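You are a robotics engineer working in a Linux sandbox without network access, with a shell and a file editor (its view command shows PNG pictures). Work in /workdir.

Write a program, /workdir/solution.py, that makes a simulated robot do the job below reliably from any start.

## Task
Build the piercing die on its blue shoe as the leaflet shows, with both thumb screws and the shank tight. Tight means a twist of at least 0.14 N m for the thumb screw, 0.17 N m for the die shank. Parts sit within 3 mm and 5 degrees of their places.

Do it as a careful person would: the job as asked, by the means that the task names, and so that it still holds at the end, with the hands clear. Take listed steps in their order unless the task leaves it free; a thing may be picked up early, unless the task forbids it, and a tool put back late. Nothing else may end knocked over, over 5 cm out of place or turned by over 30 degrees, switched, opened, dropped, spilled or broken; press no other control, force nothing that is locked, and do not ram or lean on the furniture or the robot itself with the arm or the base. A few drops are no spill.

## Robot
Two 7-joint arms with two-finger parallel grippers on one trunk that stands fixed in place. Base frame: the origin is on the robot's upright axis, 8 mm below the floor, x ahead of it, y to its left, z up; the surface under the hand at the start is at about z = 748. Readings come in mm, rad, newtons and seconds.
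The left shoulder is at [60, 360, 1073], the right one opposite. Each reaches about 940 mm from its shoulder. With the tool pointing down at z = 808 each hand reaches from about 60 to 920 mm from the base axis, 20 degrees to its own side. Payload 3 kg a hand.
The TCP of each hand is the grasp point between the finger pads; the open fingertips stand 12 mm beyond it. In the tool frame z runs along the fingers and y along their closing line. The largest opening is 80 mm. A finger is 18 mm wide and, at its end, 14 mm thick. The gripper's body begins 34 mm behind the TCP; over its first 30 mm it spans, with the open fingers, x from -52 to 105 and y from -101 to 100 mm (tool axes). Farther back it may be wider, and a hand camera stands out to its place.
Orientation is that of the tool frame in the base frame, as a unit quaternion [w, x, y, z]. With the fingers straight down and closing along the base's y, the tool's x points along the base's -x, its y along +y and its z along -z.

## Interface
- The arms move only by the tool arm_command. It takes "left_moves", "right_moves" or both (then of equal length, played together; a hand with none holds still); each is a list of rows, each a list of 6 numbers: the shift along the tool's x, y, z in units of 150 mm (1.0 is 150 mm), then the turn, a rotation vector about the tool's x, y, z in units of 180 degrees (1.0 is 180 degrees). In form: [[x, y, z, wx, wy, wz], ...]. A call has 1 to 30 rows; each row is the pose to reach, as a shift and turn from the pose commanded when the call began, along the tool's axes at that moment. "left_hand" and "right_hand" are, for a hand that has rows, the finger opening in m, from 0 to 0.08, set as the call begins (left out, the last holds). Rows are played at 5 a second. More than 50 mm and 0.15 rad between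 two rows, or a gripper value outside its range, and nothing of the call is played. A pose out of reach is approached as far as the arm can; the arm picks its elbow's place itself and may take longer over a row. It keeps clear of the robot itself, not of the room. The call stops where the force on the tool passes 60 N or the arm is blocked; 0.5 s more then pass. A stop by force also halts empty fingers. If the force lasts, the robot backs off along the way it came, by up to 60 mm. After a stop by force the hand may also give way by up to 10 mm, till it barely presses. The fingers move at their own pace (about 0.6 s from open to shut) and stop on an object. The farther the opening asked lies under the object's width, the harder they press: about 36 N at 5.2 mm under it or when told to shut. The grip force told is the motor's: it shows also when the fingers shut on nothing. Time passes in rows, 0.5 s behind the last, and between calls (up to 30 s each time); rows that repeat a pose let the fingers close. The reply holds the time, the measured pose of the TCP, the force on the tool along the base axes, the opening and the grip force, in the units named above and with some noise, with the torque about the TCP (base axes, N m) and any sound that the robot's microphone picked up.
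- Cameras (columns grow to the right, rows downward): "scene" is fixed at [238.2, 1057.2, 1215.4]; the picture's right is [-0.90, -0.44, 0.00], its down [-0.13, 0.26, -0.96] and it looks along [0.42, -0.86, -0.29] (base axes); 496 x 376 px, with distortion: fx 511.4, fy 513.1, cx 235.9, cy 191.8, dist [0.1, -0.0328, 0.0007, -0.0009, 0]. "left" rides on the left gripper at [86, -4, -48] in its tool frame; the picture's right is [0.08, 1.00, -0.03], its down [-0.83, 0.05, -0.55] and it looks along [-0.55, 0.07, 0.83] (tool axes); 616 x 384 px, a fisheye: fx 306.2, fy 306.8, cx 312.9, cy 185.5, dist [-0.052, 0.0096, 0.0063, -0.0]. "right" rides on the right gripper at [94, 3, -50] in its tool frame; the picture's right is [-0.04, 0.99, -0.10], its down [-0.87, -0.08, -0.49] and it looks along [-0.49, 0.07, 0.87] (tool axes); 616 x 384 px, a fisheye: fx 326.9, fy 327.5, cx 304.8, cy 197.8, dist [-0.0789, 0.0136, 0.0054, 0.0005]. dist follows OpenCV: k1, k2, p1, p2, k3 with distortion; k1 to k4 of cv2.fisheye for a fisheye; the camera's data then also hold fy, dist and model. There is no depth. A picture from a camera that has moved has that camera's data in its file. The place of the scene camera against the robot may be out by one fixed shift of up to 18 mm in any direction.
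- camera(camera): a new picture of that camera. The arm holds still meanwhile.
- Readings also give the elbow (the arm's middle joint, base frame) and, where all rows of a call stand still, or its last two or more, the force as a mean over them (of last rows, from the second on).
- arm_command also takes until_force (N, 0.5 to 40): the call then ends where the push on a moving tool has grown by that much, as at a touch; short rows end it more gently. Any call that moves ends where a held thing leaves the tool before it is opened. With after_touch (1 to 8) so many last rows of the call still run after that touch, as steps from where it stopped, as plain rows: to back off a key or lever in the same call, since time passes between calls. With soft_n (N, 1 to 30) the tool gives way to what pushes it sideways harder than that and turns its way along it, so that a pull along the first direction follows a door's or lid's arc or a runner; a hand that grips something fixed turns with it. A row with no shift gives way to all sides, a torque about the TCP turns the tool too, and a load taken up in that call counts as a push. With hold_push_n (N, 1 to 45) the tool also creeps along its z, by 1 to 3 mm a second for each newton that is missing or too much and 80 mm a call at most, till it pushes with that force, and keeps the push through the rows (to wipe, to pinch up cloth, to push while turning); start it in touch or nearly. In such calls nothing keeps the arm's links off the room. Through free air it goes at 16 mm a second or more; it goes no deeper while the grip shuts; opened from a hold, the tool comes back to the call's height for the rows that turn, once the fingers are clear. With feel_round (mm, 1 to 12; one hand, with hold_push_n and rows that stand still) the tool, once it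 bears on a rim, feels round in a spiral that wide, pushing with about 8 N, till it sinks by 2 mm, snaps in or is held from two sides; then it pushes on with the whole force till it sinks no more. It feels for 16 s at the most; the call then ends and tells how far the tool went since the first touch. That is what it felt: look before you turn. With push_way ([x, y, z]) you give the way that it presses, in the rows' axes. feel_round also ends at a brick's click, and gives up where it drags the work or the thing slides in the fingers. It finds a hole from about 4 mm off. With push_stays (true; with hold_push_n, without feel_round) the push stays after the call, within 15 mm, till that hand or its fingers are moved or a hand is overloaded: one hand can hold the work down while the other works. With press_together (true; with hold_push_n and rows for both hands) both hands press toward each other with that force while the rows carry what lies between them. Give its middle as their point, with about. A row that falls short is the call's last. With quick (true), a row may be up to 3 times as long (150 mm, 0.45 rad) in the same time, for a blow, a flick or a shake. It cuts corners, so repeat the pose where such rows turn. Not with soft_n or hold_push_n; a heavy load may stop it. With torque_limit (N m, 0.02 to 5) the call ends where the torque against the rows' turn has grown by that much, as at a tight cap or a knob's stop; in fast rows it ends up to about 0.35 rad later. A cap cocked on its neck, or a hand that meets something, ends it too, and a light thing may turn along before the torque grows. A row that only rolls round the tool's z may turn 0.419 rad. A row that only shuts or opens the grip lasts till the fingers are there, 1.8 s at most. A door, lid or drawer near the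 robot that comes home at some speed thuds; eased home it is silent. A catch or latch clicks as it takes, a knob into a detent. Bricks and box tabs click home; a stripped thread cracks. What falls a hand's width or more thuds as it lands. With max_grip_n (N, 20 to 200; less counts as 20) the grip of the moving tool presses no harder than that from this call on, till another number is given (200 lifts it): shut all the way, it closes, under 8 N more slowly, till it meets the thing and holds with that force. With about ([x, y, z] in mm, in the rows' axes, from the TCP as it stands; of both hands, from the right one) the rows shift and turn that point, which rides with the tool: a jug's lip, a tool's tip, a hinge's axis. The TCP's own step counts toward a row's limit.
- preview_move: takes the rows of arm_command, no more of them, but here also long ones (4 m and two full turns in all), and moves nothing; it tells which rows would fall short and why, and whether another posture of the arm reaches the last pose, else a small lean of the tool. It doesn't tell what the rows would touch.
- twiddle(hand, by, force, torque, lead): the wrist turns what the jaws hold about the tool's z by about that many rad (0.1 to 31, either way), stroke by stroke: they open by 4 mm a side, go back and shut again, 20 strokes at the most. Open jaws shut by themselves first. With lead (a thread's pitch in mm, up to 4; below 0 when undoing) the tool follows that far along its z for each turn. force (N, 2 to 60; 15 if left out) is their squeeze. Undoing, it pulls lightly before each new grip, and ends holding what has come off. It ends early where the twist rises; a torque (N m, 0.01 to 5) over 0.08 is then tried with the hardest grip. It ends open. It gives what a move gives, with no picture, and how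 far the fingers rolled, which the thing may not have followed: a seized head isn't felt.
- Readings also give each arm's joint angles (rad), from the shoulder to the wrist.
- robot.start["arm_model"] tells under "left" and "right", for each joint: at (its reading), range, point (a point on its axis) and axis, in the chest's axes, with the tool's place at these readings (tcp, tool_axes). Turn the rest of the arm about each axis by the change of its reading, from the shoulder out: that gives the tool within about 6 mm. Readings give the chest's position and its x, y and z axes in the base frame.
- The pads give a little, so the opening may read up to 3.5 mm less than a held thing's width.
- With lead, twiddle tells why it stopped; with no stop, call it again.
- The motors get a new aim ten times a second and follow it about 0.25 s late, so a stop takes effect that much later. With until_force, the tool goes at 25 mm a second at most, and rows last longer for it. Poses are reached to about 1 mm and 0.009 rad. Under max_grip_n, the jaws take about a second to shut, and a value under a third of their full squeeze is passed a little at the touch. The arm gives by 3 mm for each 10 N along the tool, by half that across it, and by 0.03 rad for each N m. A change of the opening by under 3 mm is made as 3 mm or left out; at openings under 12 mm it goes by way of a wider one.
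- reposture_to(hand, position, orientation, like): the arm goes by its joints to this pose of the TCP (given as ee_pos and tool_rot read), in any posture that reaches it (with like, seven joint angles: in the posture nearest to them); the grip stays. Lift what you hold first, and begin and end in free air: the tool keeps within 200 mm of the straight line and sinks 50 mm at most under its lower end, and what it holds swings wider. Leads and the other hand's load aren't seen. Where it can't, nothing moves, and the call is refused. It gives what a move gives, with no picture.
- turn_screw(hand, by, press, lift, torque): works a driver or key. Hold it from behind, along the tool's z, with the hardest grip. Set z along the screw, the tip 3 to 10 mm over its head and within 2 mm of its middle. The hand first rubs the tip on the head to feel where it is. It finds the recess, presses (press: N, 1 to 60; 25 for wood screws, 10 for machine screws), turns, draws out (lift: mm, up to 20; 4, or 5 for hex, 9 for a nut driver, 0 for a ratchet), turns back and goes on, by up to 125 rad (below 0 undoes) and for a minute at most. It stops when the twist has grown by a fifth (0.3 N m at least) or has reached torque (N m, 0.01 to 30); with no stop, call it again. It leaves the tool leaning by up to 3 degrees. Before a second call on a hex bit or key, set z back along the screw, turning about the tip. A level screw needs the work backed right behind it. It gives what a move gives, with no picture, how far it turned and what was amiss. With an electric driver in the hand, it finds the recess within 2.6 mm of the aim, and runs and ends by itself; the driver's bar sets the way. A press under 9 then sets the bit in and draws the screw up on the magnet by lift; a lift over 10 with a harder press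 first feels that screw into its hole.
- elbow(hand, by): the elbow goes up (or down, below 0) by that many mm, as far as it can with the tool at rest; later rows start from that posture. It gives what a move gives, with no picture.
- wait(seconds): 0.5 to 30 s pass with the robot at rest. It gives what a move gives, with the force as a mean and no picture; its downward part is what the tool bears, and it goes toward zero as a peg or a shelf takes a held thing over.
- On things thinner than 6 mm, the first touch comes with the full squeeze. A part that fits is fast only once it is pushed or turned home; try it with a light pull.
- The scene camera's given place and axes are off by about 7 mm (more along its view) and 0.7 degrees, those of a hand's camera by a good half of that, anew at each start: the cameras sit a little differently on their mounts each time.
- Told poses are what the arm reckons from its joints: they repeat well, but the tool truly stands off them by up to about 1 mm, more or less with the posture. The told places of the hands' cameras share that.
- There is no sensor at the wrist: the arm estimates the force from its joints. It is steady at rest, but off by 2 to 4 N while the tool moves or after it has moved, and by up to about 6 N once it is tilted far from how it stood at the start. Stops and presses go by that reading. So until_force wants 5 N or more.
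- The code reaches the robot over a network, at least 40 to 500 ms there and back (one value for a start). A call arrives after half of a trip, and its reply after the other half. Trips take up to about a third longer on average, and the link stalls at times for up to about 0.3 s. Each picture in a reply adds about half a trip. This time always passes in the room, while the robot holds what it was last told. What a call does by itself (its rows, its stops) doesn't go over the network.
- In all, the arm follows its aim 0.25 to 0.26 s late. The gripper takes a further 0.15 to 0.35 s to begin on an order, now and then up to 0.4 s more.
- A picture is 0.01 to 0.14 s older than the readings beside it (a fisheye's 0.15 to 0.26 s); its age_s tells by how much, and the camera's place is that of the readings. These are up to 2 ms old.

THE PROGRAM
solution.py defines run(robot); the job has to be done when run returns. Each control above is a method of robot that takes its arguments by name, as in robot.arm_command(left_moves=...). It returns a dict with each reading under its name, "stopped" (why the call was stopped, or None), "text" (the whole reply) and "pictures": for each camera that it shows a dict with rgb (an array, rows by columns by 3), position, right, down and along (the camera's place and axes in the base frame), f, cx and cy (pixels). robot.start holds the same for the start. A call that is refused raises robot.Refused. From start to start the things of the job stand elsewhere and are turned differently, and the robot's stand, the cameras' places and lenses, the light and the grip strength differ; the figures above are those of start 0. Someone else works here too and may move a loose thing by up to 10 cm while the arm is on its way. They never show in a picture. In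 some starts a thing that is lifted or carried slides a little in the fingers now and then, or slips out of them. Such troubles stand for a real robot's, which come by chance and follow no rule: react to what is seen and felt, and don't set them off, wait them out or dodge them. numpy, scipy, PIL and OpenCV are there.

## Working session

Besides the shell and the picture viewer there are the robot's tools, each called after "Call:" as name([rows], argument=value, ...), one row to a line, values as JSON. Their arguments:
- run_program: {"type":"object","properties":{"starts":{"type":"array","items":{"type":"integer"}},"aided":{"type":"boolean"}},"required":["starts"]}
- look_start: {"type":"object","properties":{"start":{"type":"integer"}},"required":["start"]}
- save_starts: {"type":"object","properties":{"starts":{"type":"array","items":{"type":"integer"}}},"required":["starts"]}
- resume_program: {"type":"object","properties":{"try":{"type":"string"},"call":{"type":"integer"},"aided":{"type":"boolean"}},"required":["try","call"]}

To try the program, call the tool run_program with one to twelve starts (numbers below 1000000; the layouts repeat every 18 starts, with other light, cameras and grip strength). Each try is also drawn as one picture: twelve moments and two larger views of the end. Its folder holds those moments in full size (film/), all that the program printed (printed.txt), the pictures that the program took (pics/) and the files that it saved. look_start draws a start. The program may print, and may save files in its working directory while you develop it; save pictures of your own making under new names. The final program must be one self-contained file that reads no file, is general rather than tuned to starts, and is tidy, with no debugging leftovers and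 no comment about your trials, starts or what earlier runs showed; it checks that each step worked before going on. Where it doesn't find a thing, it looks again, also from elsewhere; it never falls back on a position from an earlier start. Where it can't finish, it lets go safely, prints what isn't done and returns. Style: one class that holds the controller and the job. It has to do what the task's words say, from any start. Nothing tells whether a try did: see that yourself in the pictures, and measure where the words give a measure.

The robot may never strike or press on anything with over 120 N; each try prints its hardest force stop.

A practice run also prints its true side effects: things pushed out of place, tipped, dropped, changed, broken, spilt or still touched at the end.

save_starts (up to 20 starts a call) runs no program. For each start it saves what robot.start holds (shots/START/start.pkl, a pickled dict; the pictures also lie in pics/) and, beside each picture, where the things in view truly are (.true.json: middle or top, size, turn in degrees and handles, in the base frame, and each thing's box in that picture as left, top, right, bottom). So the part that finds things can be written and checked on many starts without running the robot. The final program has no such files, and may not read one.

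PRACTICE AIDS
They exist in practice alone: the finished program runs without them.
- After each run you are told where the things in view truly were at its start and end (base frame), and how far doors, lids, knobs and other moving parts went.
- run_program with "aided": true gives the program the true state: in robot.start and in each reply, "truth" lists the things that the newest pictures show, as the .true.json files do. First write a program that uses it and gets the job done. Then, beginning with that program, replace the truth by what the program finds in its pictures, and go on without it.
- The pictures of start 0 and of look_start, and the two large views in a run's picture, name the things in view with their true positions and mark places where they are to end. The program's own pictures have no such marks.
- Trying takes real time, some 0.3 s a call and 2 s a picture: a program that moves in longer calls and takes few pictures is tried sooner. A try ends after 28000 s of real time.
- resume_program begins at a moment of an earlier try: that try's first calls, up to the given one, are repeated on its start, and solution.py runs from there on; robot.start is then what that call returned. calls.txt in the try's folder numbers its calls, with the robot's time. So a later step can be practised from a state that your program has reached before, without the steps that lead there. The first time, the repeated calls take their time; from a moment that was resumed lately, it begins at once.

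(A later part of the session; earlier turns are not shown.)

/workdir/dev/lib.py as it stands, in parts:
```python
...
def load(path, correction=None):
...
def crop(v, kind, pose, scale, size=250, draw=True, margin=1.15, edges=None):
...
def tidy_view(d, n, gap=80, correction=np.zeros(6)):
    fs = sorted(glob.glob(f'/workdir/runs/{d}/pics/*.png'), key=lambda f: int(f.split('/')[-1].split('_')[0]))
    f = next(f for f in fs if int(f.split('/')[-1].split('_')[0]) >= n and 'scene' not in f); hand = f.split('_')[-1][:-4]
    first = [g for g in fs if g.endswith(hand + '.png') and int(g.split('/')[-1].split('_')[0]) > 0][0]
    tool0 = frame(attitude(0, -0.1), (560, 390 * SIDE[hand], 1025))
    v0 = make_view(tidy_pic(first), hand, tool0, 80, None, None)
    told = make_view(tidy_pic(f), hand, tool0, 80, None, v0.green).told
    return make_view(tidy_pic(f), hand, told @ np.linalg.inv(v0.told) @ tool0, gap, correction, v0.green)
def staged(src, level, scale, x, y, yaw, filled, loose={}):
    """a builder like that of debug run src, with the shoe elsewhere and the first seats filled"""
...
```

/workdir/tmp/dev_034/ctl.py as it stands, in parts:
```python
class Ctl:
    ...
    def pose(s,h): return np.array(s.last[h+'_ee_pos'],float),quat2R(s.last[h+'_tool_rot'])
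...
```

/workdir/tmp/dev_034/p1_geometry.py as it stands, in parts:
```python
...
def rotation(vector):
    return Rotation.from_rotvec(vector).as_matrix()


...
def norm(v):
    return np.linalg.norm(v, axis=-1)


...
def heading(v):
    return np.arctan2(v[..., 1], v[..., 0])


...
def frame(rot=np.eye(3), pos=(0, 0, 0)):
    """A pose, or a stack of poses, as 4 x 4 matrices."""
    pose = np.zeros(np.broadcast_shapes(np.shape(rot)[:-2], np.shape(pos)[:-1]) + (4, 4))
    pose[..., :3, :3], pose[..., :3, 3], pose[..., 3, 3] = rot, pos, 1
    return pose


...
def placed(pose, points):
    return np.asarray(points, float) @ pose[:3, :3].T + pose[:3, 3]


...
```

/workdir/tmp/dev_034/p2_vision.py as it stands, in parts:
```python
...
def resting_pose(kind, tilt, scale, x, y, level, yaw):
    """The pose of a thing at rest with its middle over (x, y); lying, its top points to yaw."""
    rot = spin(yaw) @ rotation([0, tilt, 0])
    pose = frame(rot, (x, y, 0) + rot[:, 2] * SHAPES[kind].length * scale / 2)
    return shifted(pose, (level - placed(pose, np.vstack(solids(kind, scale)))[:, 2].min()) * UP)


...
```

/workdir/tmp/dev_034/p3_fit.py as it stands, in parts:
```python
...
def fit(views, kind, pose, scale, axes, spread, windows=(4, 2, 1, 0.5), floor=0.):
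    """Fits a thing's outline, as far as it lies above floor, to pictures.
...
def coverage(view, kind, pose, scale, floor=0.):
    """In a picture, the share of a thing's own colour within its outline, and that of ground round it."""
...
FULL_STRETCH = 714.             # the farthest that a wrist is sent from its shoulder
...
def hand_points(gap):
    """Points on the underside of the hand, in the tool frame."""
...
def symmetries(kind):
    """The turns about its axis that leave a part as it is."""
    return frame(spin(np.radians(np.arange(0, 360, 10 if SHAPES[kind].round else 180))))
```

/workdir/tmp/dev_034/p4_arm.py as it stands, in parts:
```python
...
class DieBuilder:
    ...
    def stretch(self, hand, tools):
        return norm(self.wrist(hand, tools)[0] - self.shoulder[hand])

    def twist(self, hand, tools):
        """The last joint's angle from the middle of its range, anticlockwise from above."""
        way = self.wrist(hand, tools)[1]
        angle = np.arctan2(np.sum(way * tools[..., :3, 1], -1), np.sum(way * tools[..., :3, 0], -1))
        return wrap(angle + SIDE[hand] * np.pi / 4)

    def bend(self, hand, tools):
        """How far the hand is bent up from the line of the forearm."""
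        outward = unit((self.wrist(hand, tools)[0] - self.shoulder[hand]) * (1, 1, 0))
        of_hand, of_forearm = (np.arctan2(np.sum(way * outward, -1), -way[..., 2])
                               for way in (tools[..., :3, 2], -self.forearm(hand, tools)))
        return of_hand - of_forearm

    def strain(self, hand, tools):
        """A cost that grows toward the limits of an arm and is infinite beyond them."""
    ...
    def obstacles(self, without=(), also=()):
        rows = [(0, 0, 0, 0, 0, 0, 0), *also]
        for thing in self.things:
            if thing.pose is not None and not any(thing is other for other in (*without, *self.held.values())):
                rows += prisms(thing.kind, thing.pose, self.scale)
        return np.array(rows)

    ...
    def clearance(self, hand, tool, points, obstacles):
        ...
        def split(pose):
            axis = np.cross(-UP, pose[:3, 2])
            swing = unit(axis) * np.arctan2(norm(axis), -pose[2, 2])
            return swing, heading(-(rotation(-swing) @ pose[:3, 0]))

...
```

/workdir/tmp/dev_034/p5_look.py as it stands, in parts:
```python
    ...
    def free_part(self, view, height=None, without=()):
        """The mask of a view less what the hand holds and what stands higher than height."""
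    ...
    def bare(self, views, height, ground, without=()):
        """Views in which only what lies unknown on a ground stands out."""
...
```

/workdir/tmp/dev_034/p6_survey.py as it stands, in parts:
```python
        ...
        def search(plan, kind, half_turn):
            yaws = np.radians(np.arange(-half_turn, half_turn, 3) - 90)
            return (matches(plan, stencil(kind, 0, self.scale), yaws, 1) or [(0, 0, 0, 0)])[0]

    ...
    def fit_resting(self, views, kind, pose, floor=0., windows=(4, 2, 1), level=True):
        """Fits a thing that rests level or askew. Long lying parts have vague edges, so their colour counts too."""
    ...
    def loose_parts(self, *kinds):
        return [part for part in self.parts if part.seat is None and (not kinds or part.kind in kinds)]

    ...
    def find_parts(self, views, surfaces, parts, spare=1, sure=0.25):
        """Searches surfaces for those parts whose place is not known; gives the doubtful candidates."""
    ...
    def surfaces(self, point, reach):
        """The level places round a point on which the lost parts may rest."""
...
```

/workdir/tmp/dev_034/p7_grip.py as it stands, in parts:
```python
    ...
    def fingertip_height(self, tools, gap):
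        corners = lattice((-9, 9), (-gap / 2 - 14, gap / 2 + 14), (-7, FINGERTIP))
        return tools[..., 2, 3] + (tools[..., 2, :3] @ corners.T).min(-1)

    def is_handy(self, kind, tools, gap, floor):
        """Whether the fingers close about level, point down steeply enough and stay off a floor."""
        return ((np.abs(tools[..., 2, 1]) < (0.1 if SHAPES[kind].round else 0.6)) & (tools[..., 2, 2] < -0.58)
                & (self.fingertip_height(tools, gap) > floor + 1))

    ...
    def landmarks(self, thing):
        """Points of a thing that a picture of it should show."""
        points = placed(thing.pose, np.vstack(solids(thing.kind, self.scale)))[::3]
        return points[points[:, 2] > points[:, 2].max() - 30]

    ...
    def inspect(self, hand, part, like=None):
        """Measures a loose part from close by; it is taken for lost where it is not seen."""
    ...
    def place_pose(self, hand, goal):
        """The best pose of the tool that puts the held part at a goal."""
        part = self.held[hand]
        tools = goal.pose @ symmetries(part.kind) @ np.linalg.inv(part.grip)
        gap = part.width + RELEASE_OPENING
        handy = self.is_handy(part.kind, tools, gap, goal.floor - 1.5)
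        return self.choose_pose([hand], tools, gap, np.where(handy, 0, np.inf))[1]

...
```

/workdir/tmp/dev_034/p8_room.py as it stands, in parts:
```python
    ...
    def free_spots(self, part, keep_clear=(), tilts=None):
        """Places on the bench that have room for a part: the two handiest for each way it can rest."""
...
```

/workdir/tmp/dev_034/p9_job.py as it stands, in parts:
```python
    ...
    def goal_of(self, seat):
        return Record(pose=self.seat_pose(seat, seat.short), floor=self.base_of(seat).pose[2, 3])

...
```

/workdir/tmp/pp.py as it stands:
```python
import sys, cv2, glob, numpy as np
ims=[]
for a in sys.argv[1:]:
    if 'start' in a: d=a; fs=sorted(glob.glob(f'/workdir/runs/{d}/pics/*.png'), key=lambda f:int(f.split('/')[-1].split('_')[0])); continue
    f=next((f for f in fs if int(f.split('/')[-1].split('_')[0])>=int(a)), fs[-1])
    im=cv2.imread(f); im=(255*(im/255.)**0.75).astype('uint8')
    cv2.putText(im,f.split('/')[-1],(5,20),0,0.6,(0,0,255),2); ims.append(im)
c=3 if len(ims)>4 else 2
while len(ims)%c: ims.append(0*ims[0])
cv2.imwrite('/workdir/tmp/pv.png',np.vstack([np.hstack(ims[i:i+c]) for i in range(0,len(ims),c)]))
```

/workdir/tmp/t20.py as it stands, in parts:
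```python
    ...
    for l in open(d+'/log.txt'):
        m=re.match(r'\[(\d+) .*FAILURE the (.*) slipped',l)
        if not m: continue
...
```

View /workdir/tmp/pv.png

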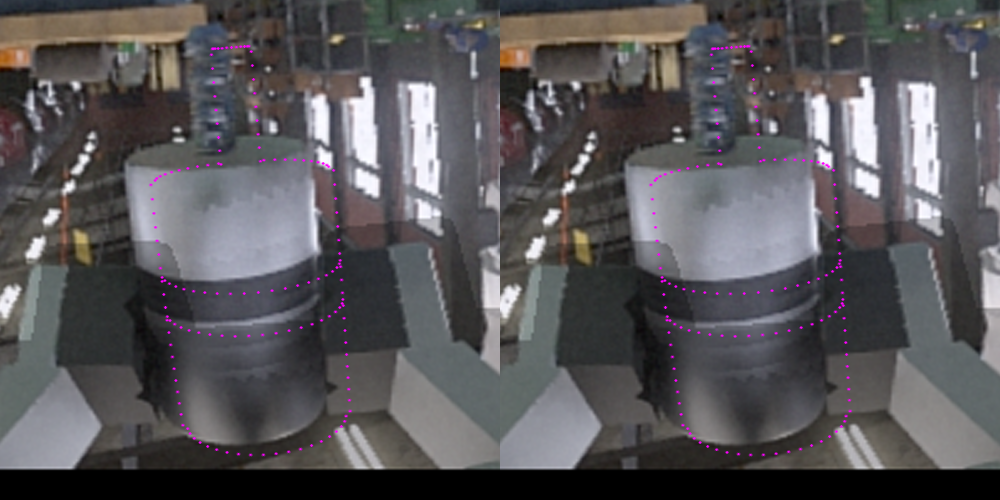

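```bash
cd /workdir; cat > tmp/t31.py <<'E'
exec(open('/workdir/dev/lib.py').read())
import time
b=staged('025_start237',749.5,0.94,619,-106,-84,17)
g=pickle.load(open('tmp/g.pkl','rb'))[0]
part=b.loose_parts()[0]; seat=b.seats[-1]; goal=b.goal_of(seat); print(part.pose[:3,3], b.block.pose[:3,3])
part.width=23.5; b.held['right']=part
for turn in (0,.03,.06,.1,.2,-.03,-.06,-.1,-.2):
  for down in (0,5):
    part.grip=frame(rotation([0,turn,0]))@g@frame(pos=(0,0,-down))
    try: r=np.degrees(np.arccos(-b.place_pose('right',goal)[2,2])).round()
    except Failure as f: r=f
    t=time.time(); ok=[]
    spots=b.free_spots(part)
    for s in spots:
        try: ok.append(int(np.degrees(np.arccos(-b.place_pose('right',s)[2,2]))))
        except Failure: ok.append(None)
    print(turn,down,r,ok,round(time.time()-t,1))
print([ (s.pose[:2,3].round(),np.degrees(heading(s.pose[:3,2])).round()) for s in spots])
E
python tmp/t31.py
```

```text
[734.58  19.98 761.11] [736.53 166.71 771.89]
0 0 52.0 [None, None, None, None, None, None, None, None, None, None, None] 0.4
0 5 52.0 [None, None, None, None, None, None, None, None, None, None, None] 0.5
0.03 0 54.0 [None, None, None, None, None, None, None, None, None, None, None] 0.5
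0.03 5 54.0 [None, None, None, None, None, None, None, None, None, None, None] 0.5
0.06 0 no hand gets to [ 619. -111.  886.] [None, None, None, None, None, None, None, None, None, None, None] 0.5
0.06 5 no hand gets to [ 619. -111.  891.] [None, None, None, None, None, None, None, None, None, None, None] 0.4
0.1 0 no hand gets to [ 619. -111.  886.] [None, None, None, None, None, None, None, None, None, None, None] 0.5
0.1 5 no hand gets to [ 619. -111.  891.] [None, None, None, None, None, None, None, None, None, None, None] 0.5
0.2 0 no hand gets to [ 619. -111.  886.] [None, None, None, None, None, None, None, None, None, None, None] 0.5
0.2 5 no hand gets to [ 619. -111.  891.] [None, None, None, None, None, None, None, None, None, None, None] 0.5
-0.03 0 51.0 [None, None, None, None, None, None, None, None, None, None, None] 0.4
-0.03 5 51.0 [None, None, None, None, None, None, None, None, None, None, None] 0.5
-0.06 0 49.0 [None, None, None, None, None, None, None, None, None, None, None] 0.5
-0.06 5 49.0 [None, None, None, None, None, None, None, None, None, None, None] 0.5
-0.1 0 47.0 [None, None, None, None, None, None, None, None, None, None, None] 0.5
-0.1 5 47.0 [None, None, None, None, None, None, None, None, None, None, None] 0.5
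-0.2 0 41.0 [None, None, None, None, None, None, None, None, None, None, None] 0.5
-0.2 5 41.0 [None, None, None, None, None, None, None, None, None, None, None] 0.5
[(array([767.,   1.]), np.float64(0.0)), (array([759.,   5.]), np.float64(45.0)), (array([744.,  20.]), np.float64(45.0)), (array([725.,  13.]), np.float64(90.0)), (array([740.,  13.]), np.float64(90.0)), (array([721.,  20.]), np.float64(135.0)), (array([713.,   1.]), np.float64(180.0)), (array([721., -18.]), np.float64(-135.0)), (array([725., -41.]), np.float64(-90.0)), (array([740., -41.]), np.float64(-90.0)), (array([759., -18.]), np.float64(-45.0))]
```

```bash
cd /workdir; cat >> tmp/t31.py <<'E'
part.grip=g
for s in spots:
    tools=s.pose@symmetries('shank')@np.linalg.inv(part.grip); gap=31.5
    h=b.is_handy('shank',tools,gap,s.floor-1.5); i=np.argmin(tools[:,2,2]); t=tools[i]
    print(h.sum(),t[2,:3],b.fingertip_height(t,gap)-s.floor,b.strain('right',t),b.stretch('right',t),b.twist('right',t),b.bend('right',t),b.clearance('right',t,hand_points(gap),b.obstacles()))
print(FULL_STRETCH)
E
sed -i 's/^for turn in .*/for turn in (0,):/' tmp/t31.py; python tmp/t31.py | tail -12 | sed 's/\([0-9]\.[0-9][0-9]\)[0-9]*/\1/g'
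```

```text
1 [ 0.61  0.   -0.79] 1.92 inf 828.55 -1.23 -2.07 8.51
1 [ 0.61  0.   -0.79] 1.92 inf 831.59 -0.48 -2.10 7.18
1 [ 0.61  0.   -0.79] 1.92 inf 826.39 -0.51 -2.10 -1.92
1 [ 0.61  0.   -0.79] 1.92 inf 750.89 0.17 -1.85 4.39
1 [ 0.61  0.   -0.79] 1.92 inf 762.80 0.18 -1.85 1.26
1 [ 0.61  0.   -0.79] 1.92 0.02 669.19 0.76 -0.91 -3.26
1 [ 0.61  0.   -0.79] 1.92 0.04 601.63 1.54 -0.16 -18.74
1 [ 0.61  0.   -0.79] 1.92 inf 595.62 2.88 -0.08 -25.83
1 [ 0.61  0.   -0.79] 1.92 0.45 627.71 -2.46 -0.62 -20.38
1 [ 0.61  0.   -0.79] 1.92 0.44 641.53 -2.46 -0.66 -5.46
1 [ 0.61  0.   -0.79] 1.92 inf 746.60 -1.87 -1.74 20.31
714.0
```

```bash
cd /workdir; python - <<'E'
import cv2
im=cv2.imread('runs/034_start1032/film.png'); print(im.shape); cv2.imwrite('tmp/f.png',im)
E
awk '$2>2080' runs/034_start1032/calls.txt | grep -c .; ls runs/034_start1032/pics/*.png | sed 's/.*\///; s/.png//; s/_left/l/; s/_right/r/' | sort -n | awk '$1+0>1000' | tr '\n' ' '; grep -h -A8 "CHECKPOINT survey" runs/02[45]_start2{22,40}/log.txt | grep site; grep -h "push \|SLID" runs/025_start240/log.txt | tail -12 | cut -c1-120
```

```text
(1000, 1280, 3)
527
1002r 1005r 1008r 1019r 1026r 1032l 1035l 1039l 1042l 1045l 1053l 1061l 1064l 1067l 1072l 1075l 1078l 1081l 1099l 1102l 1103l 1106l 1109l 1123r 1126r 1137r 1140r 1151r 1154r 1165r 1168r 1179r 1183r 1194r 1197r 1208r 1211r 1222r 1225r 1236r 1239r 1251r 1254r 1265r 1268r 1279r 1282r 1293r 1296r 1307r 1310r 1322r 1325r 1336r 1339r 1350r 1353r 1368l 1371l 1384r 1387r 1399r 1402r 1413r 1416r 1427r 1430r 1441r 1444r 1455r 1458r 1470r 1473r 1484r 1487r 1498r 1501r 1512r 1515r 1526r 1529r 1540r 1543r 1555r 1558r 1569r 1572r 1583r 1586r 1597r 1600r 1611r 1614r [83 t140 r131] site shoe [-100.  -30.    0.] 9.613 [700.73  84.62 768.45]grep: runs/02[45]_start240/log.txt: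 No such file or directory
grep: runs/025_start240/log.txt: No such file or directory
```

View /workdir/tmp/f.png

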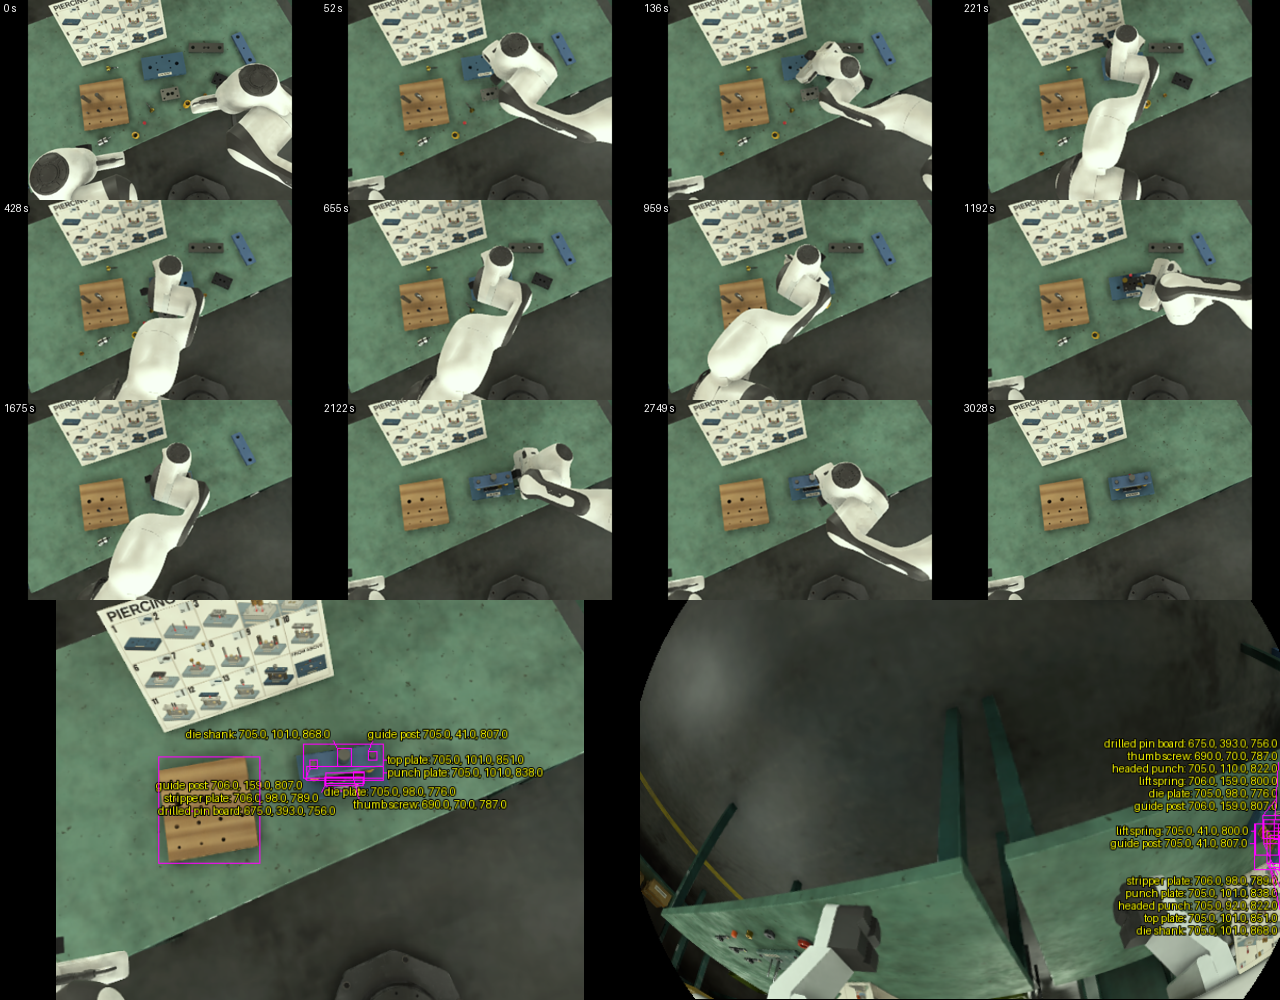

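```bash
cd /workdir; N=$(grep "CHECKPOINT shank" runs/029_start299/log.txt | sed 's/\[//; s/ .*//'); W=150 ./lgr 029_start299 $N 2000 | grep -E "shove |shoved|located|SLID|FAIL" | grep -v "push shove" | head -48
```

```text
[1406 t3053] located shoe [-1.74 -0.95 0.06] -2.40
[1406 t3053] shove left 1 [-13.85 123.87 0. ] [659.31 73.29 767.42] [ 0.32 -0.21 -0.92] [-0.78 0.5 -0.38]
[1411 t3068] shoved [-17.5 9.4 1.3]
[1420 t3080] located shoe [ 52.54 -33.54 -0.02] -1.63
[1420 t3080] shove right 0 [-15.65 61.12 0. ] [705. -82.48 766.24] [ 0.26 0.38 -0.89] [-0.5 -0.73 -0.46]
[1427 t3099] shoved [ -9.4 -14.3 -0.1]
[1436 t3113] located shoe [5.91 6.61 0.01] -0.06
[1436 t3113] shove right 1 [-6.92 59.93 0. ] [718.52 48.11 766.84] [ 0.35 -0.24 -0.91] [-0.75 0.51 -0.42]
[1441 t3128] shoved [-14.9 10.6 0.1]
[1450 t3144] located shoe [ 45.15 -27.65 0.03] 0.26
[1450 t3144] SLID shoe [-4.38 7.06 0. ] 0.24
```

```bash
cd /workdir; grep -h "'until_force': 40" runs/029_start299/trace.txt | cut -c1-215 | head -14; echo; for d in runs/02[4-9]*; do [ -f $d/trace.txt ] && echo $d $(grep -c "'until_force': 40" $d/trace.txt) $(grep "'until_force': 40" $d/trace.txt | grep -c stopped); done | awk '$3>0'
```

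```text
495 arm_command {'left_moves': 22, 'until_force': 40} t1024.0 [791.6, -7.9, 781.5] F[0.9, -1.7, 7.3] M[-0.08, -0.05, 0.21] gap 79.9 0.1 q7 -2.84 
509 arm_command {'left_moves': 22, 'until_force': 40} t1048.2 [791.0, -8.0, 781.6] F[3.4, -1.7, 8.2] M[-0.06, 0.04, 0.17] gap 79.9 0.1 q7 -2.789 
523 arm_command {'left_moves': 22, 'until_force': 40} t1072.3 [782.8, -3.6, 781.5] F[4.2, -2.2, 9.1] M[0.06, 0.01, 0.2] gap 79.9 0.1 q7 -2.735 
537 arm_command {'left_moves': 22, 'until_force': 40} t1096.8 [776.1, -0.6, 781.9] F[5.8, -1.3, 9.4] M[-0.01, 0.03, 0.11] gap 79.9 0.0 q7 -2.71 
551 arm_command {'left_moves': 22, 'until_force': 40} t1121.3 [765.1, 5.0, 781.6] F[4.3, -2.7, 8.9] M[-0.11, 0.14, 0.21] gap 79.9 0.1 q7 -2.813 
565 arm_command {'left_moves': 18, 'until_force': 40} t1148.1 [755.3, 8.9, 780.9] F[2.7, -3.2, 8.9] M[0.12, 0.08, 0.2] gap 79.9 0.0 q7 -0.375 
579 arm_command {'left_moves': 15, 'until_force': 40} t1171.1 [757.6, 6.8, 779.2] F[12.3, -6.1, 3.6] M[-0.1, -0.02, 0.08] gap 79.9 0.2 q7 -0.304 
1411 arm_command {'left_moves': 22, 'until_force': 40} t3067.5 [718.4, 44.6, 764.0] F[-17.5, 9.4, 1.3] M[0.14, 0.09, 0.05] gap 79.9 0.0 q7 -0.079 
1427 arm_command {'right_moves': 9, 'until_force': 40} t3099.3 [717.8, -78.2, 764.1] F[-9.4, -14.3, -0.1] M[-0.51, 0.31, 0.03] gap 53.7 0.0 q7 -1.189 
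1441 arm_command {'right_moves': 20, 'until_force': 40} t3128.3 [769.0, 25.0, 766.4] F[-14.9, 10.6, 0.1] M[-0.08, 0.14, -0.19] gap 79.9 0.0 q7 1.243 
```

```bash
cd /workdir; awk '$2>2085 && $2<2200' runs/034_start1032/calls.txt | awk '{printf "%s@%s:%s ",$1,$2,substr($4,1,3)}'; ls runs/034_start1032/film; python - <<'E'
import cv2,glob,numpy as np
fs=sorted(glob.glob('runs/034_start1032/film/*'))
ims=[cv2.imread(f) for f in fs[9:11]]; print(ims[0].shape)
cv2.imwrite('tmp/f.png',np.hstack([cv2.resize(i[70:250,170:400],None,fx=3,fy=3,interpolation=cv2.INTER_CUBIC) for i in ims]))
E
python tmp/pp.py 034_start1032 1123 1126 1137 1151 1165 1614
```

```text
1028@2085.6:arm 1029@2086.0:pre 1030@2092.7:arm 1031@2093.9:arm 1032@2094.1:cam 1033@2094.5:pre 1034@2096.9:arm 1035@2097.1:cam 1036@2097.4:cam 1037@2098.6:pre 1038@2101.2:arm 1039@2101.4:cam 1040@2102.1:pre 1041@2105.0:arm 1042@2105.2:cam 1043@2105.7:pre 1044@2108.8:arm 1045@2108.9:pre 1046@2114.7:arm 1047@2115.9:arm 1048@2119.2:arm 1049@2122.1:arm 1050@2123.0:arm 1051@2124.6:arm 1052@2125.9:arm 1053@2126.8:pre 1054@2130.2:arm 1055@2130.4:cam 1056@2131.2:pre 1057@2134.7:arm 1058@2135.0:cam 1059@2135.7:pre 1060@2140.3:arm 1061@2141.6:arm 1062@2144.9:arm 1063@2147.5:arm 1064@2148.4:arm 1065@2150.1:arm 1066@2151.4:arm 1067@2152.2:pre 1068@2155.7:arm 1069@2155.8:cam 1070@2156.6:pre 1071@2160.1:arm 1072@2160.2:cam 1073@2160.8:pre 1074@2165.5:arm 1075@2166.8:arm 1076@2170.0:arm 1077@2172.7:arm 1078@2173.6:arm 1079@2175.2:arm 1080@2176.5:arm 1081@2177.4:pre 1082@2180.8:arm 1083@2181.0:cam 1084@2181.7:pre 1085@2185.2:arm 1086@2185.4:cam 1087@2186.1:pre 1088@2190.8:arm 1089@2192.0:arm 1090@2195.3:arm 1091@2198.0:arm 1092@2198.9:arm 00_0s.png
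01_52s.png
02_136s.png
03_221s.png
04_428s.png
05_655s.png
06_959s.png
07_1192s.png
08_1675s.png
09_2122s.png
10_2749s.png
11_3028s.png
(400, 640, 3)
```

View /workdir/tmp/f.png

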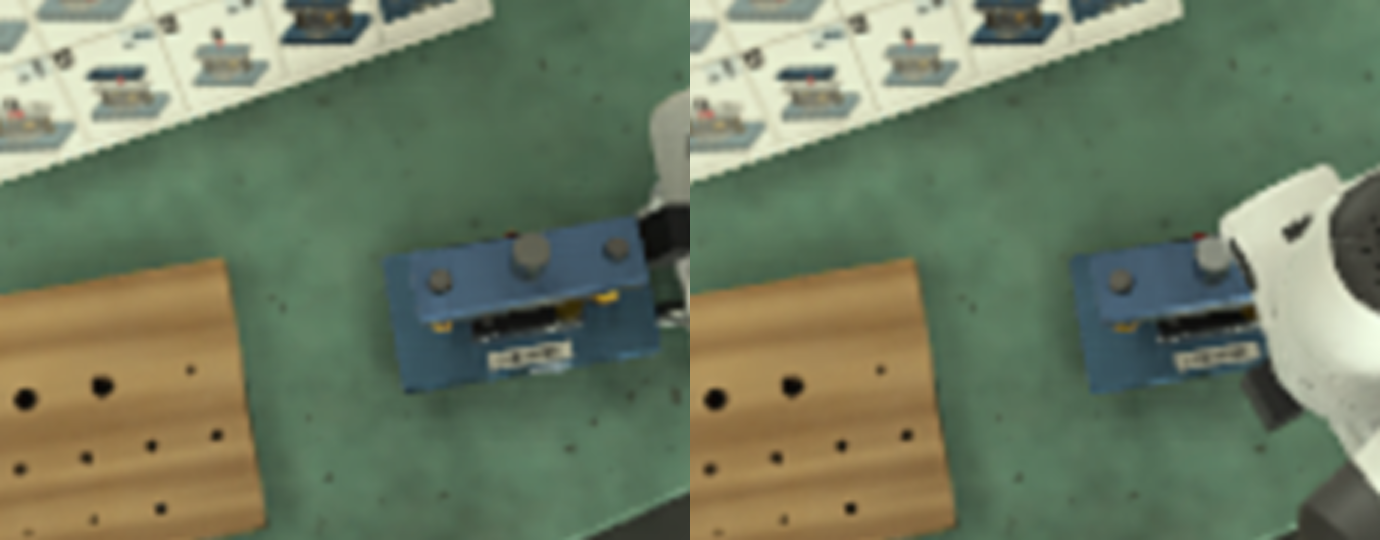

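View /workdir/tmp/pv.png

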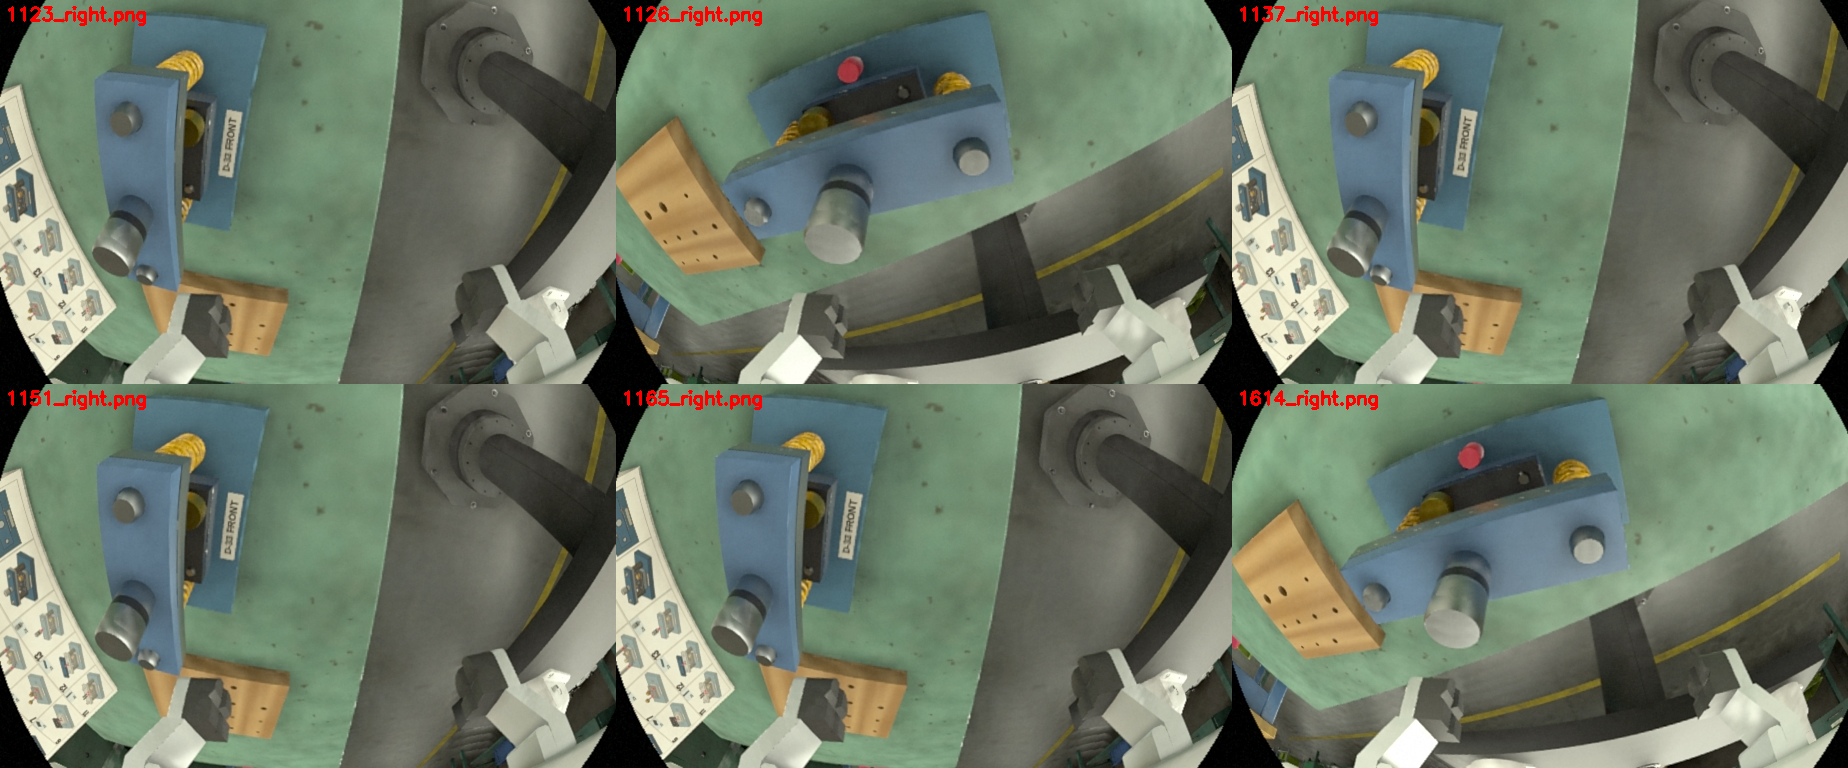

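```bash
cd /workdir; cat > tmp/t32.py <<'E'
import glob,re,numpy as np
num=lambda s:np.array([float(x) for x in re.findall(r'-?\d+\.?\d*',s)])
for lg in sorted(glob.glob('runs/02[2-9]*/log.txt')):
    L=open(lg).read().split('CHECKPOINT shank')
    if len(L)<2: continue
    out=[];w=None
    for l in L[1].split('\n'):
        m=re.search(r'\] shove (\w+) (\d) \[(.*?)\]',l)
        if m: w=(int(m[2]),num(m[3]))
        m=re.search(r'shoved \[(.*?)\]',l)
        if m: F=np.linalg.norm(num(m[1]))
        m=re.search(r'located shoe \[(.*?)\]',l)
        if m and w: out.append(f'a{w[0]}:{min(abs(w[1][w[0]])+2,70):.0f}>{np.linalg.norm(num(m[1])):.0f}@{F:.0f}N'); w=None
    if out: print(lg[5:-8],' '.join(out[:5]))
E
python tmp/t32.py
```

```text
024_start220 a0:70>66@7N a1:70>68@8N a1:70>68@7N
024_start222 a1:70>68@5N a0:30>28@5N a1:37>34@8N
024_start223 a0:70>62@15N a0:45>38@14N a1:70>67@15N a1:49>46@14N
024_start233 a1:70>64@20N a1:70>65@18N a0:20>4@16N a1:38>33@16N
025_start234 a1:70>62@16N a0:34>21@20N a1:68>61@15N
025_start237 a1:70>63@15N a0:56>48@11N a1:70>64@11N a1:54>43@14N
025_start239 a0:48>45@9N a1:70>65@12N a1:70>66@10N
025_start242 a0:70>59@29N a0:64>54@28N a1:32>19@25N
025_start243 a1:70>64@16N a0:31>21@17N a1:31>19@17N
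025_start244 a0:58>54@9N a1:70>62@7N a0:33>26@11N a1:54>49@8N
025_start245 a0:41>37@11N a1:70>64@10N a1:33>28@9N
025_start246 a1:70>64@6N a0:36>29@11N a1:53>49@10N
025_start247 a0:70>63@11N a1:70>64@11N a1:70>62@13N a0:39>33@10N
026_start248 a1:62>58@9N
026_start249 a1:70>66@12N a1:52>48@14N
026_start250 a1:70>67@15N a1:70>58@14N
026_start254 a1:70>65@9N a1:30>20@9N
026_start256 a0:70>53@10N a1:70>67@12N a1:70>67@10N
026_start257 a0:51>48@11N a1:70>64@10N a1:70>61@12N
026_start264 a0:38>31@5N a1:70>68@4N a1:41>39@5N
026_start265 a1:70>59@9N a1:70>60@7N a1:51>43@6N
026_start270 a0:40>33@11N a1:70>65@10N a1:70>62@8N
029_start1022 a1:64>54@10N
029_start288 a0:26>19@16N a1:70>59@12N a0:20>12@16N a1:70>59@14N
029_start292 a0:67>64@11N a1:70>65@5N a1:70>67@8N
029_start293 a0:52>45@13N a1:70>65@9N a1:70>61@9N
029_start295 a0:70>66@11N a0:49>39@10N a1:70>68@8N a1:55>53@7N
029_start297 a0:31>20@20N a1:70>54@21N a1:42>29@19N
029_start299 a1:70>62@20N a0:18>9@17N a1:62>53@18N
029_start305 a1:70>68@2N a1:70>70@2N a1:44>37@2N
```

```bash
cd /workdir; ls runs | grep -E "start(305|233|197|269|287)$"; cat > tmp/t33.py <<'E'
exec(open('/workdir/dev/lib.py').read())
import time
b=staged('029_start305',744.5,0.96,635,-75,-81,11); b.note=print
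part=min(b.loose_parts('spring'),key=lambda p:norm(p.pose[:2,3]-(603,92)))
V=[tidy_view('034_start1025',n) for n in (885,888,891,894)]
# rough calibration on the shoe
for v in V:
    w=Record(**{**vars(v),'free':b.free_part(v,b.shoe.pose[2,3])})
    r=fit([w],'shoe',b.shoe.pose,b.scale,b.shoe.pose,(3,3,3,0.01,0.01,.02,0),(7,4,2,1,.5)); print(r.support,(r.pose-b.shoe.pose)[:3,3])
    v.camera=b.shoe.pose@np.linalg.inv(r.pose)@v.camera
part.pose=None; part.last=np.array([600,0,850.])
b.find_parts(V[:2],b.surfaces(part.last,170),b.parts,sure=0.3)
print(part.pose,part.floor-b.level,part.ground)
pickle.dump((vars(b)|{'note':0},V,b.parts.index(part) if 0 else [p is part for p in b.parts].index(True)),open('tmp/s1025.pkl','wb'))
b.stereo=lambda *a,**k:V[2:]
try: b.inspect('right',part)
except Failure as f: print(f)
E
python tmp/t33.py | sed 's/\([0-9]\.[0-9][0-9]\)[0-9]*/\1/g' | cut -c1-140
```

```text
020_start197
021_start197
024_start233
029_start305
0.88 [ 1.18  4.1  -3.42]
0.62 [-3.63  3.58 -2.87]
0.81 [-3.61 -1.52 -3.39]
0.79 [-2.75  1.26 -3.74]
cand spring 2 0.14 0.00 574.0 -20.0 0.0 0.99 0.50 0.0
cand spring 2 0.14 0.00 577.0 -39.5 0.0 0.98 0.41 0.0
cand spring 0 0.15 0.43 608.5 -29.5 23.03 0.51 0.66 0.04
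cand spring 0 0.12 0.43 599.5 -38.5 23.03 0.50 1.0 0.06
cand spring 2 0.51 0.52 604.0 -11.5 23.03 0.85 1.0 0.21
cand spring 2 0.35 0.33 614.5 5.0 23.03 0.79 1.0 0.05
cand spring 2 0.18 0.23 604.0 -46.0 48.95 0.76 1.0 0.0
cand spring 2 0.09 0.16 628.0 -91.0 48.95 0.96 1.0 0.0
cand spring hole 0.25 [625.7  -18.12 828.22] 0.99 0.17 0.0
cand spring hole 0.25 [ 643.96 -131.86  838.07] 1.0 0.13 0.0
None 0.0 []Traceback (most recent call last):
  File "/workdir/tmp/t33.py", line 16, in <module>
    try: b.inspect('right',part)
         ~~~~~~~~~^^^^^^^^^^^^^^
  File "<string>", line 1505, in inspect
  File "<string>", line 1496, in landmarks
  File "<string>", line 152, in placed
TypeError: 'NoneType' object is not subscriptable
```

```bash
cd /workdir; sed -i 's/sure=0.3/sure=0.15/; s/(3,3,3,0.01,0.01,.02,0)/(3,3,3,0.015,0.015,.02,0)/' tmp/t33.py; cat >> tmp/t33.py <<'E'
true=resting_pose('spring',np.pi/2,b.scale,598,-17,b.level+23.03,0)
ims=[]
st,V,i=pickle.load(open('tmp/s1025.pkl','rb')); part.pose=st['parts'][i].pose
B=b.bare(V,b.landmarks(part)[:,2].max(),part.ground,[part])
r=b.fit_resting(B[:3],'spring',part.pose,part.floor-1); print(r.support,r.supports,placed(r.pose,(0,0,-30.7)))
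for v in B:
    print(coverage(v,'spring',r.pose,b.scale)); ims.append(crop(v,'spring',r.pose,b.scale,330))
cv2.imwrite('tmp/pv.png',np.hstack(ims)[...,::-1])
E
python tmp/t33.py | sed 's/\([0-9]\.[0-9][0-9]\)[0-9]*/\1/g' | cut -c1-140 | tail -22
```

```text
cand spring 2 0.50 0.46 604.0 -11.5 23.03 0.83 1.0 0.16
cand spring 2 0.34 0.36 614.5 5.0 23.03 0.78 1.0 0.07
cand spring 2 0.18 0.22 604.0 -46.0 48.95 0.76 1.0 0.0
cand spring 2 0.10 0.28 616.0 -94.0 48.95 0.96 1.0 0.01
cand spring hole 0.27 [625.68 -18.15 828.53] 1.0 0.18 0.0
cand spring hole 0.25 [ 644.08 -132.25  829.28] 1.0 0.18 0.0
found spring 0.16 [586.67 -38.16 780.99] 0.0 23 
[[ -0.     0.84  -0.54 586.67]
 [ -0.    -0.54  -0.84 -38.16]
 [ -1.     0.     0.   780.99]
 [  0.     0.     0.     1.  ]] 23.03 ['blue', 'blue']
cand spring 0 0.26 0.24 593.16 -28.65 23.03 0.37 1.0 0.0
cand spring 0 0.17 0.21 591.66 -15.15 23.03 0.50 1.0 0.0
cand spring 2 0.47 0.50 600.66 -16.65 23.03 0.82 1.0 0.18
cand spring 2 0.34 0.22 609.66 2.84 23.03 0.79 1.0 0.0
confirm spring 0.39 [0.39 0.39] [584.49 -37.49 781.16] [-2.18  0.67  0.17]
the spring is no longer where it was
0.40 [0.48 0.57 0.4 ] [602.25 -13.23 781.5 ]
(np.float32(0.79), np.float32(0.55))
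(np.float32(0.70), np.float32(0.80))
(np.float32(0.70), np.float32(0.57))
(np.float32(0.57), np.float32(0.70))
```

View /workdir/tmp/pv.png

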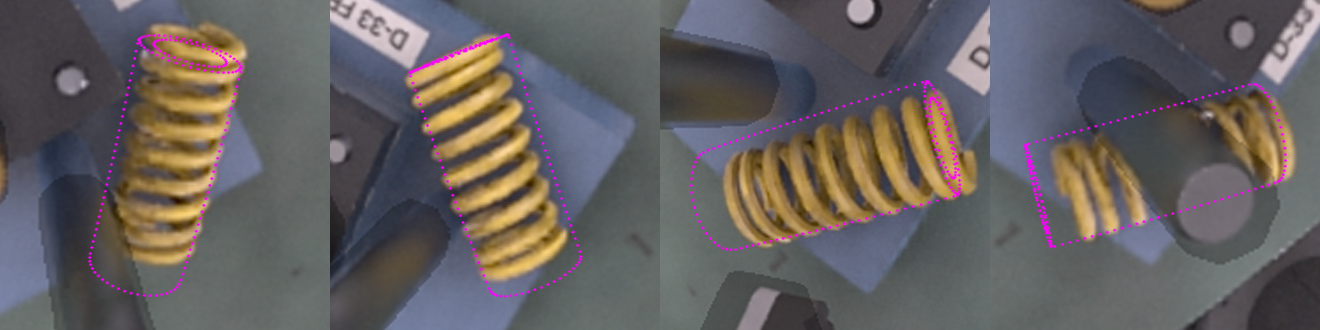

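```bash
cd /workdir; for f in runs/02[2-9]*/log.txt; do grep -A1 -E "found (spring|post|dowel) .*\] -?0\.[0-6]00 " $f | grep -E "found|confirm" | sed "s|^|${f:5:12} |; s/ t[0-9]* r[0-9]*//; s/  */ /g" ; done | cut -c1-100 | head -60; grep -h "FAILURE" runs/02[2-9]*/log.txt | sed 's/.*FAILURE //; s/\[.*//; s/[0-9]* mm//' | sort | uniq -c | sort -rn
```

```text
024_start223 [710] found post 0.720 [671.72 379.03 740.16] 0.000 0 
024_start223 [710] confirm post 0.896 [0.9 0.9] [592.96 299.11 740.25] [-0.33 0.22 0.09]
029_start295 [663] found post 0.686 [593.28 302.3 741.04] 0.000 0 
029_start295 [663] confirm post 0.894 [0.94 0.89] [593.18 302.41 741. ] [-0.1 0.11 -0.04]
     20 no hand gets at the post
     11 the post slipped out of the fingers
     11 the left arm does not reach 
     11 the dowel slipped out of the fingers
      9 the stripper is not seen in its place
      9 the punch plate is not found
      9 the fingers met something over the shank
      9 the button slipped out of the fingers
      8 the spring is no longer where it was
      8 the fingers did not get the dowel
      7 the stripper slipped out of the fingers
      7 the button is not found
      7 no hand gets to 
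      7 no hand gets at the dowel
      6 the shoe does not slide to its place
      5 the dowel is no longer where it was
      4 the punch plate slipped out of the fingers
      4 the die plate does not slide to its place
      4 no hand gets at the button
      4 no grip brings the die plate to its seat
      3 there is no place to put the button down
      3 the top plate is still in the way
      3 the stripper is not found
      3 the stripper does not find its seat
      3 the screw is not found
      3 the right arm does not get the stop pin to its place
      3 the die plate is no longer where it was
      3 the button stands  proud
      3 no grip serves the dowel as it lies
      2 the top plate slipped out of the fingers
      2 the top plate is not seen in its place
      2 the stop pin slipped out of the fingers
      2 the spring is not found
      2 the screw slipped out of the fingers
      2 the right arm met something on its way
      2 the post is no longer where it was
      2 the fingers met something over the button
      2 the die plate slipped out of the fingers
      2 the die plate is still in the way
      2 no grip serves the screw as it lies
      1 the top plate is no longer where it was
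      1 the stripper is not in its seat
      1 the stripper is no longer where it was
      1 the stop pin is not found
      1 the stop pin is no longer where it was
      1 the stop pin does not find its seat
      1 the spring slipped out of the fingers
      1 the spring is not in its seat
      1 the spring does not find its seat
      1 the spring does not come to rest on the bench
      1 the shoe is not found
      1 the shank slipped out of the fingers
      1 the screw is tight but stands  proud
      1 the right arm does not get the punch plate to its place
      1 the punch plate is still in the way
      1 the punch plate is no longer where it was
      1 the post is not in its seat
      1 the left arm was stopped on its way: stopped in row 5 (left hand): the force on the tool passed its limit at 257 N (the readings are from after the stop); the commanded pose is now the measured one
      1 the left arm does not get the stop pin to its place
      1 the fingers did not get the screw
      1 the fingers did not get the button
      1 the button is no longer where it was
      1 no grip serves the stop pin as it lies
      1 no grip brings the button to its seat
```

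```bash
cd /workdir; grep -l "spring is no longer" runs/0*/log.txt; grep -E "found spring .*\] -?0\.[0-9]" runs/0*/log.txt | sed 's/runs.//; s/.log.txt//; s/ t[0-9]* r[0-9]*//; s/  */ /g' | cut -c1-90 | head -40;
```

```text
runs/022_start199/log.txt
runs/022_start203/log.txt
022_start199:[1323] found spring 0.272 [ 826.82 -339.81 743.52] 0.000
022_start199:[1672] found spring 0.259 [ 835.33 -306.74 743.38] 0.000
022_start199:[1686] found spring 0.298 [ 835.24 -307.63 743.32] 0.000
022_start203:[1174] found spring 0.404 [635.6 49.78 753.2 ] 0.000
022_start203:[1217] found spring 0.276 [635.79 49.47 752.99] 0.000
022_start203:[1252] found spring 0.344 [635.81 49.84 753.34] 0.000
022_start203:[1267] found spring 0.278 [636.06 49.25 752.9 ] 0.000
022_start203:[1308] found spring 0.386 [635.6 50.06 753.18] 0.000
```

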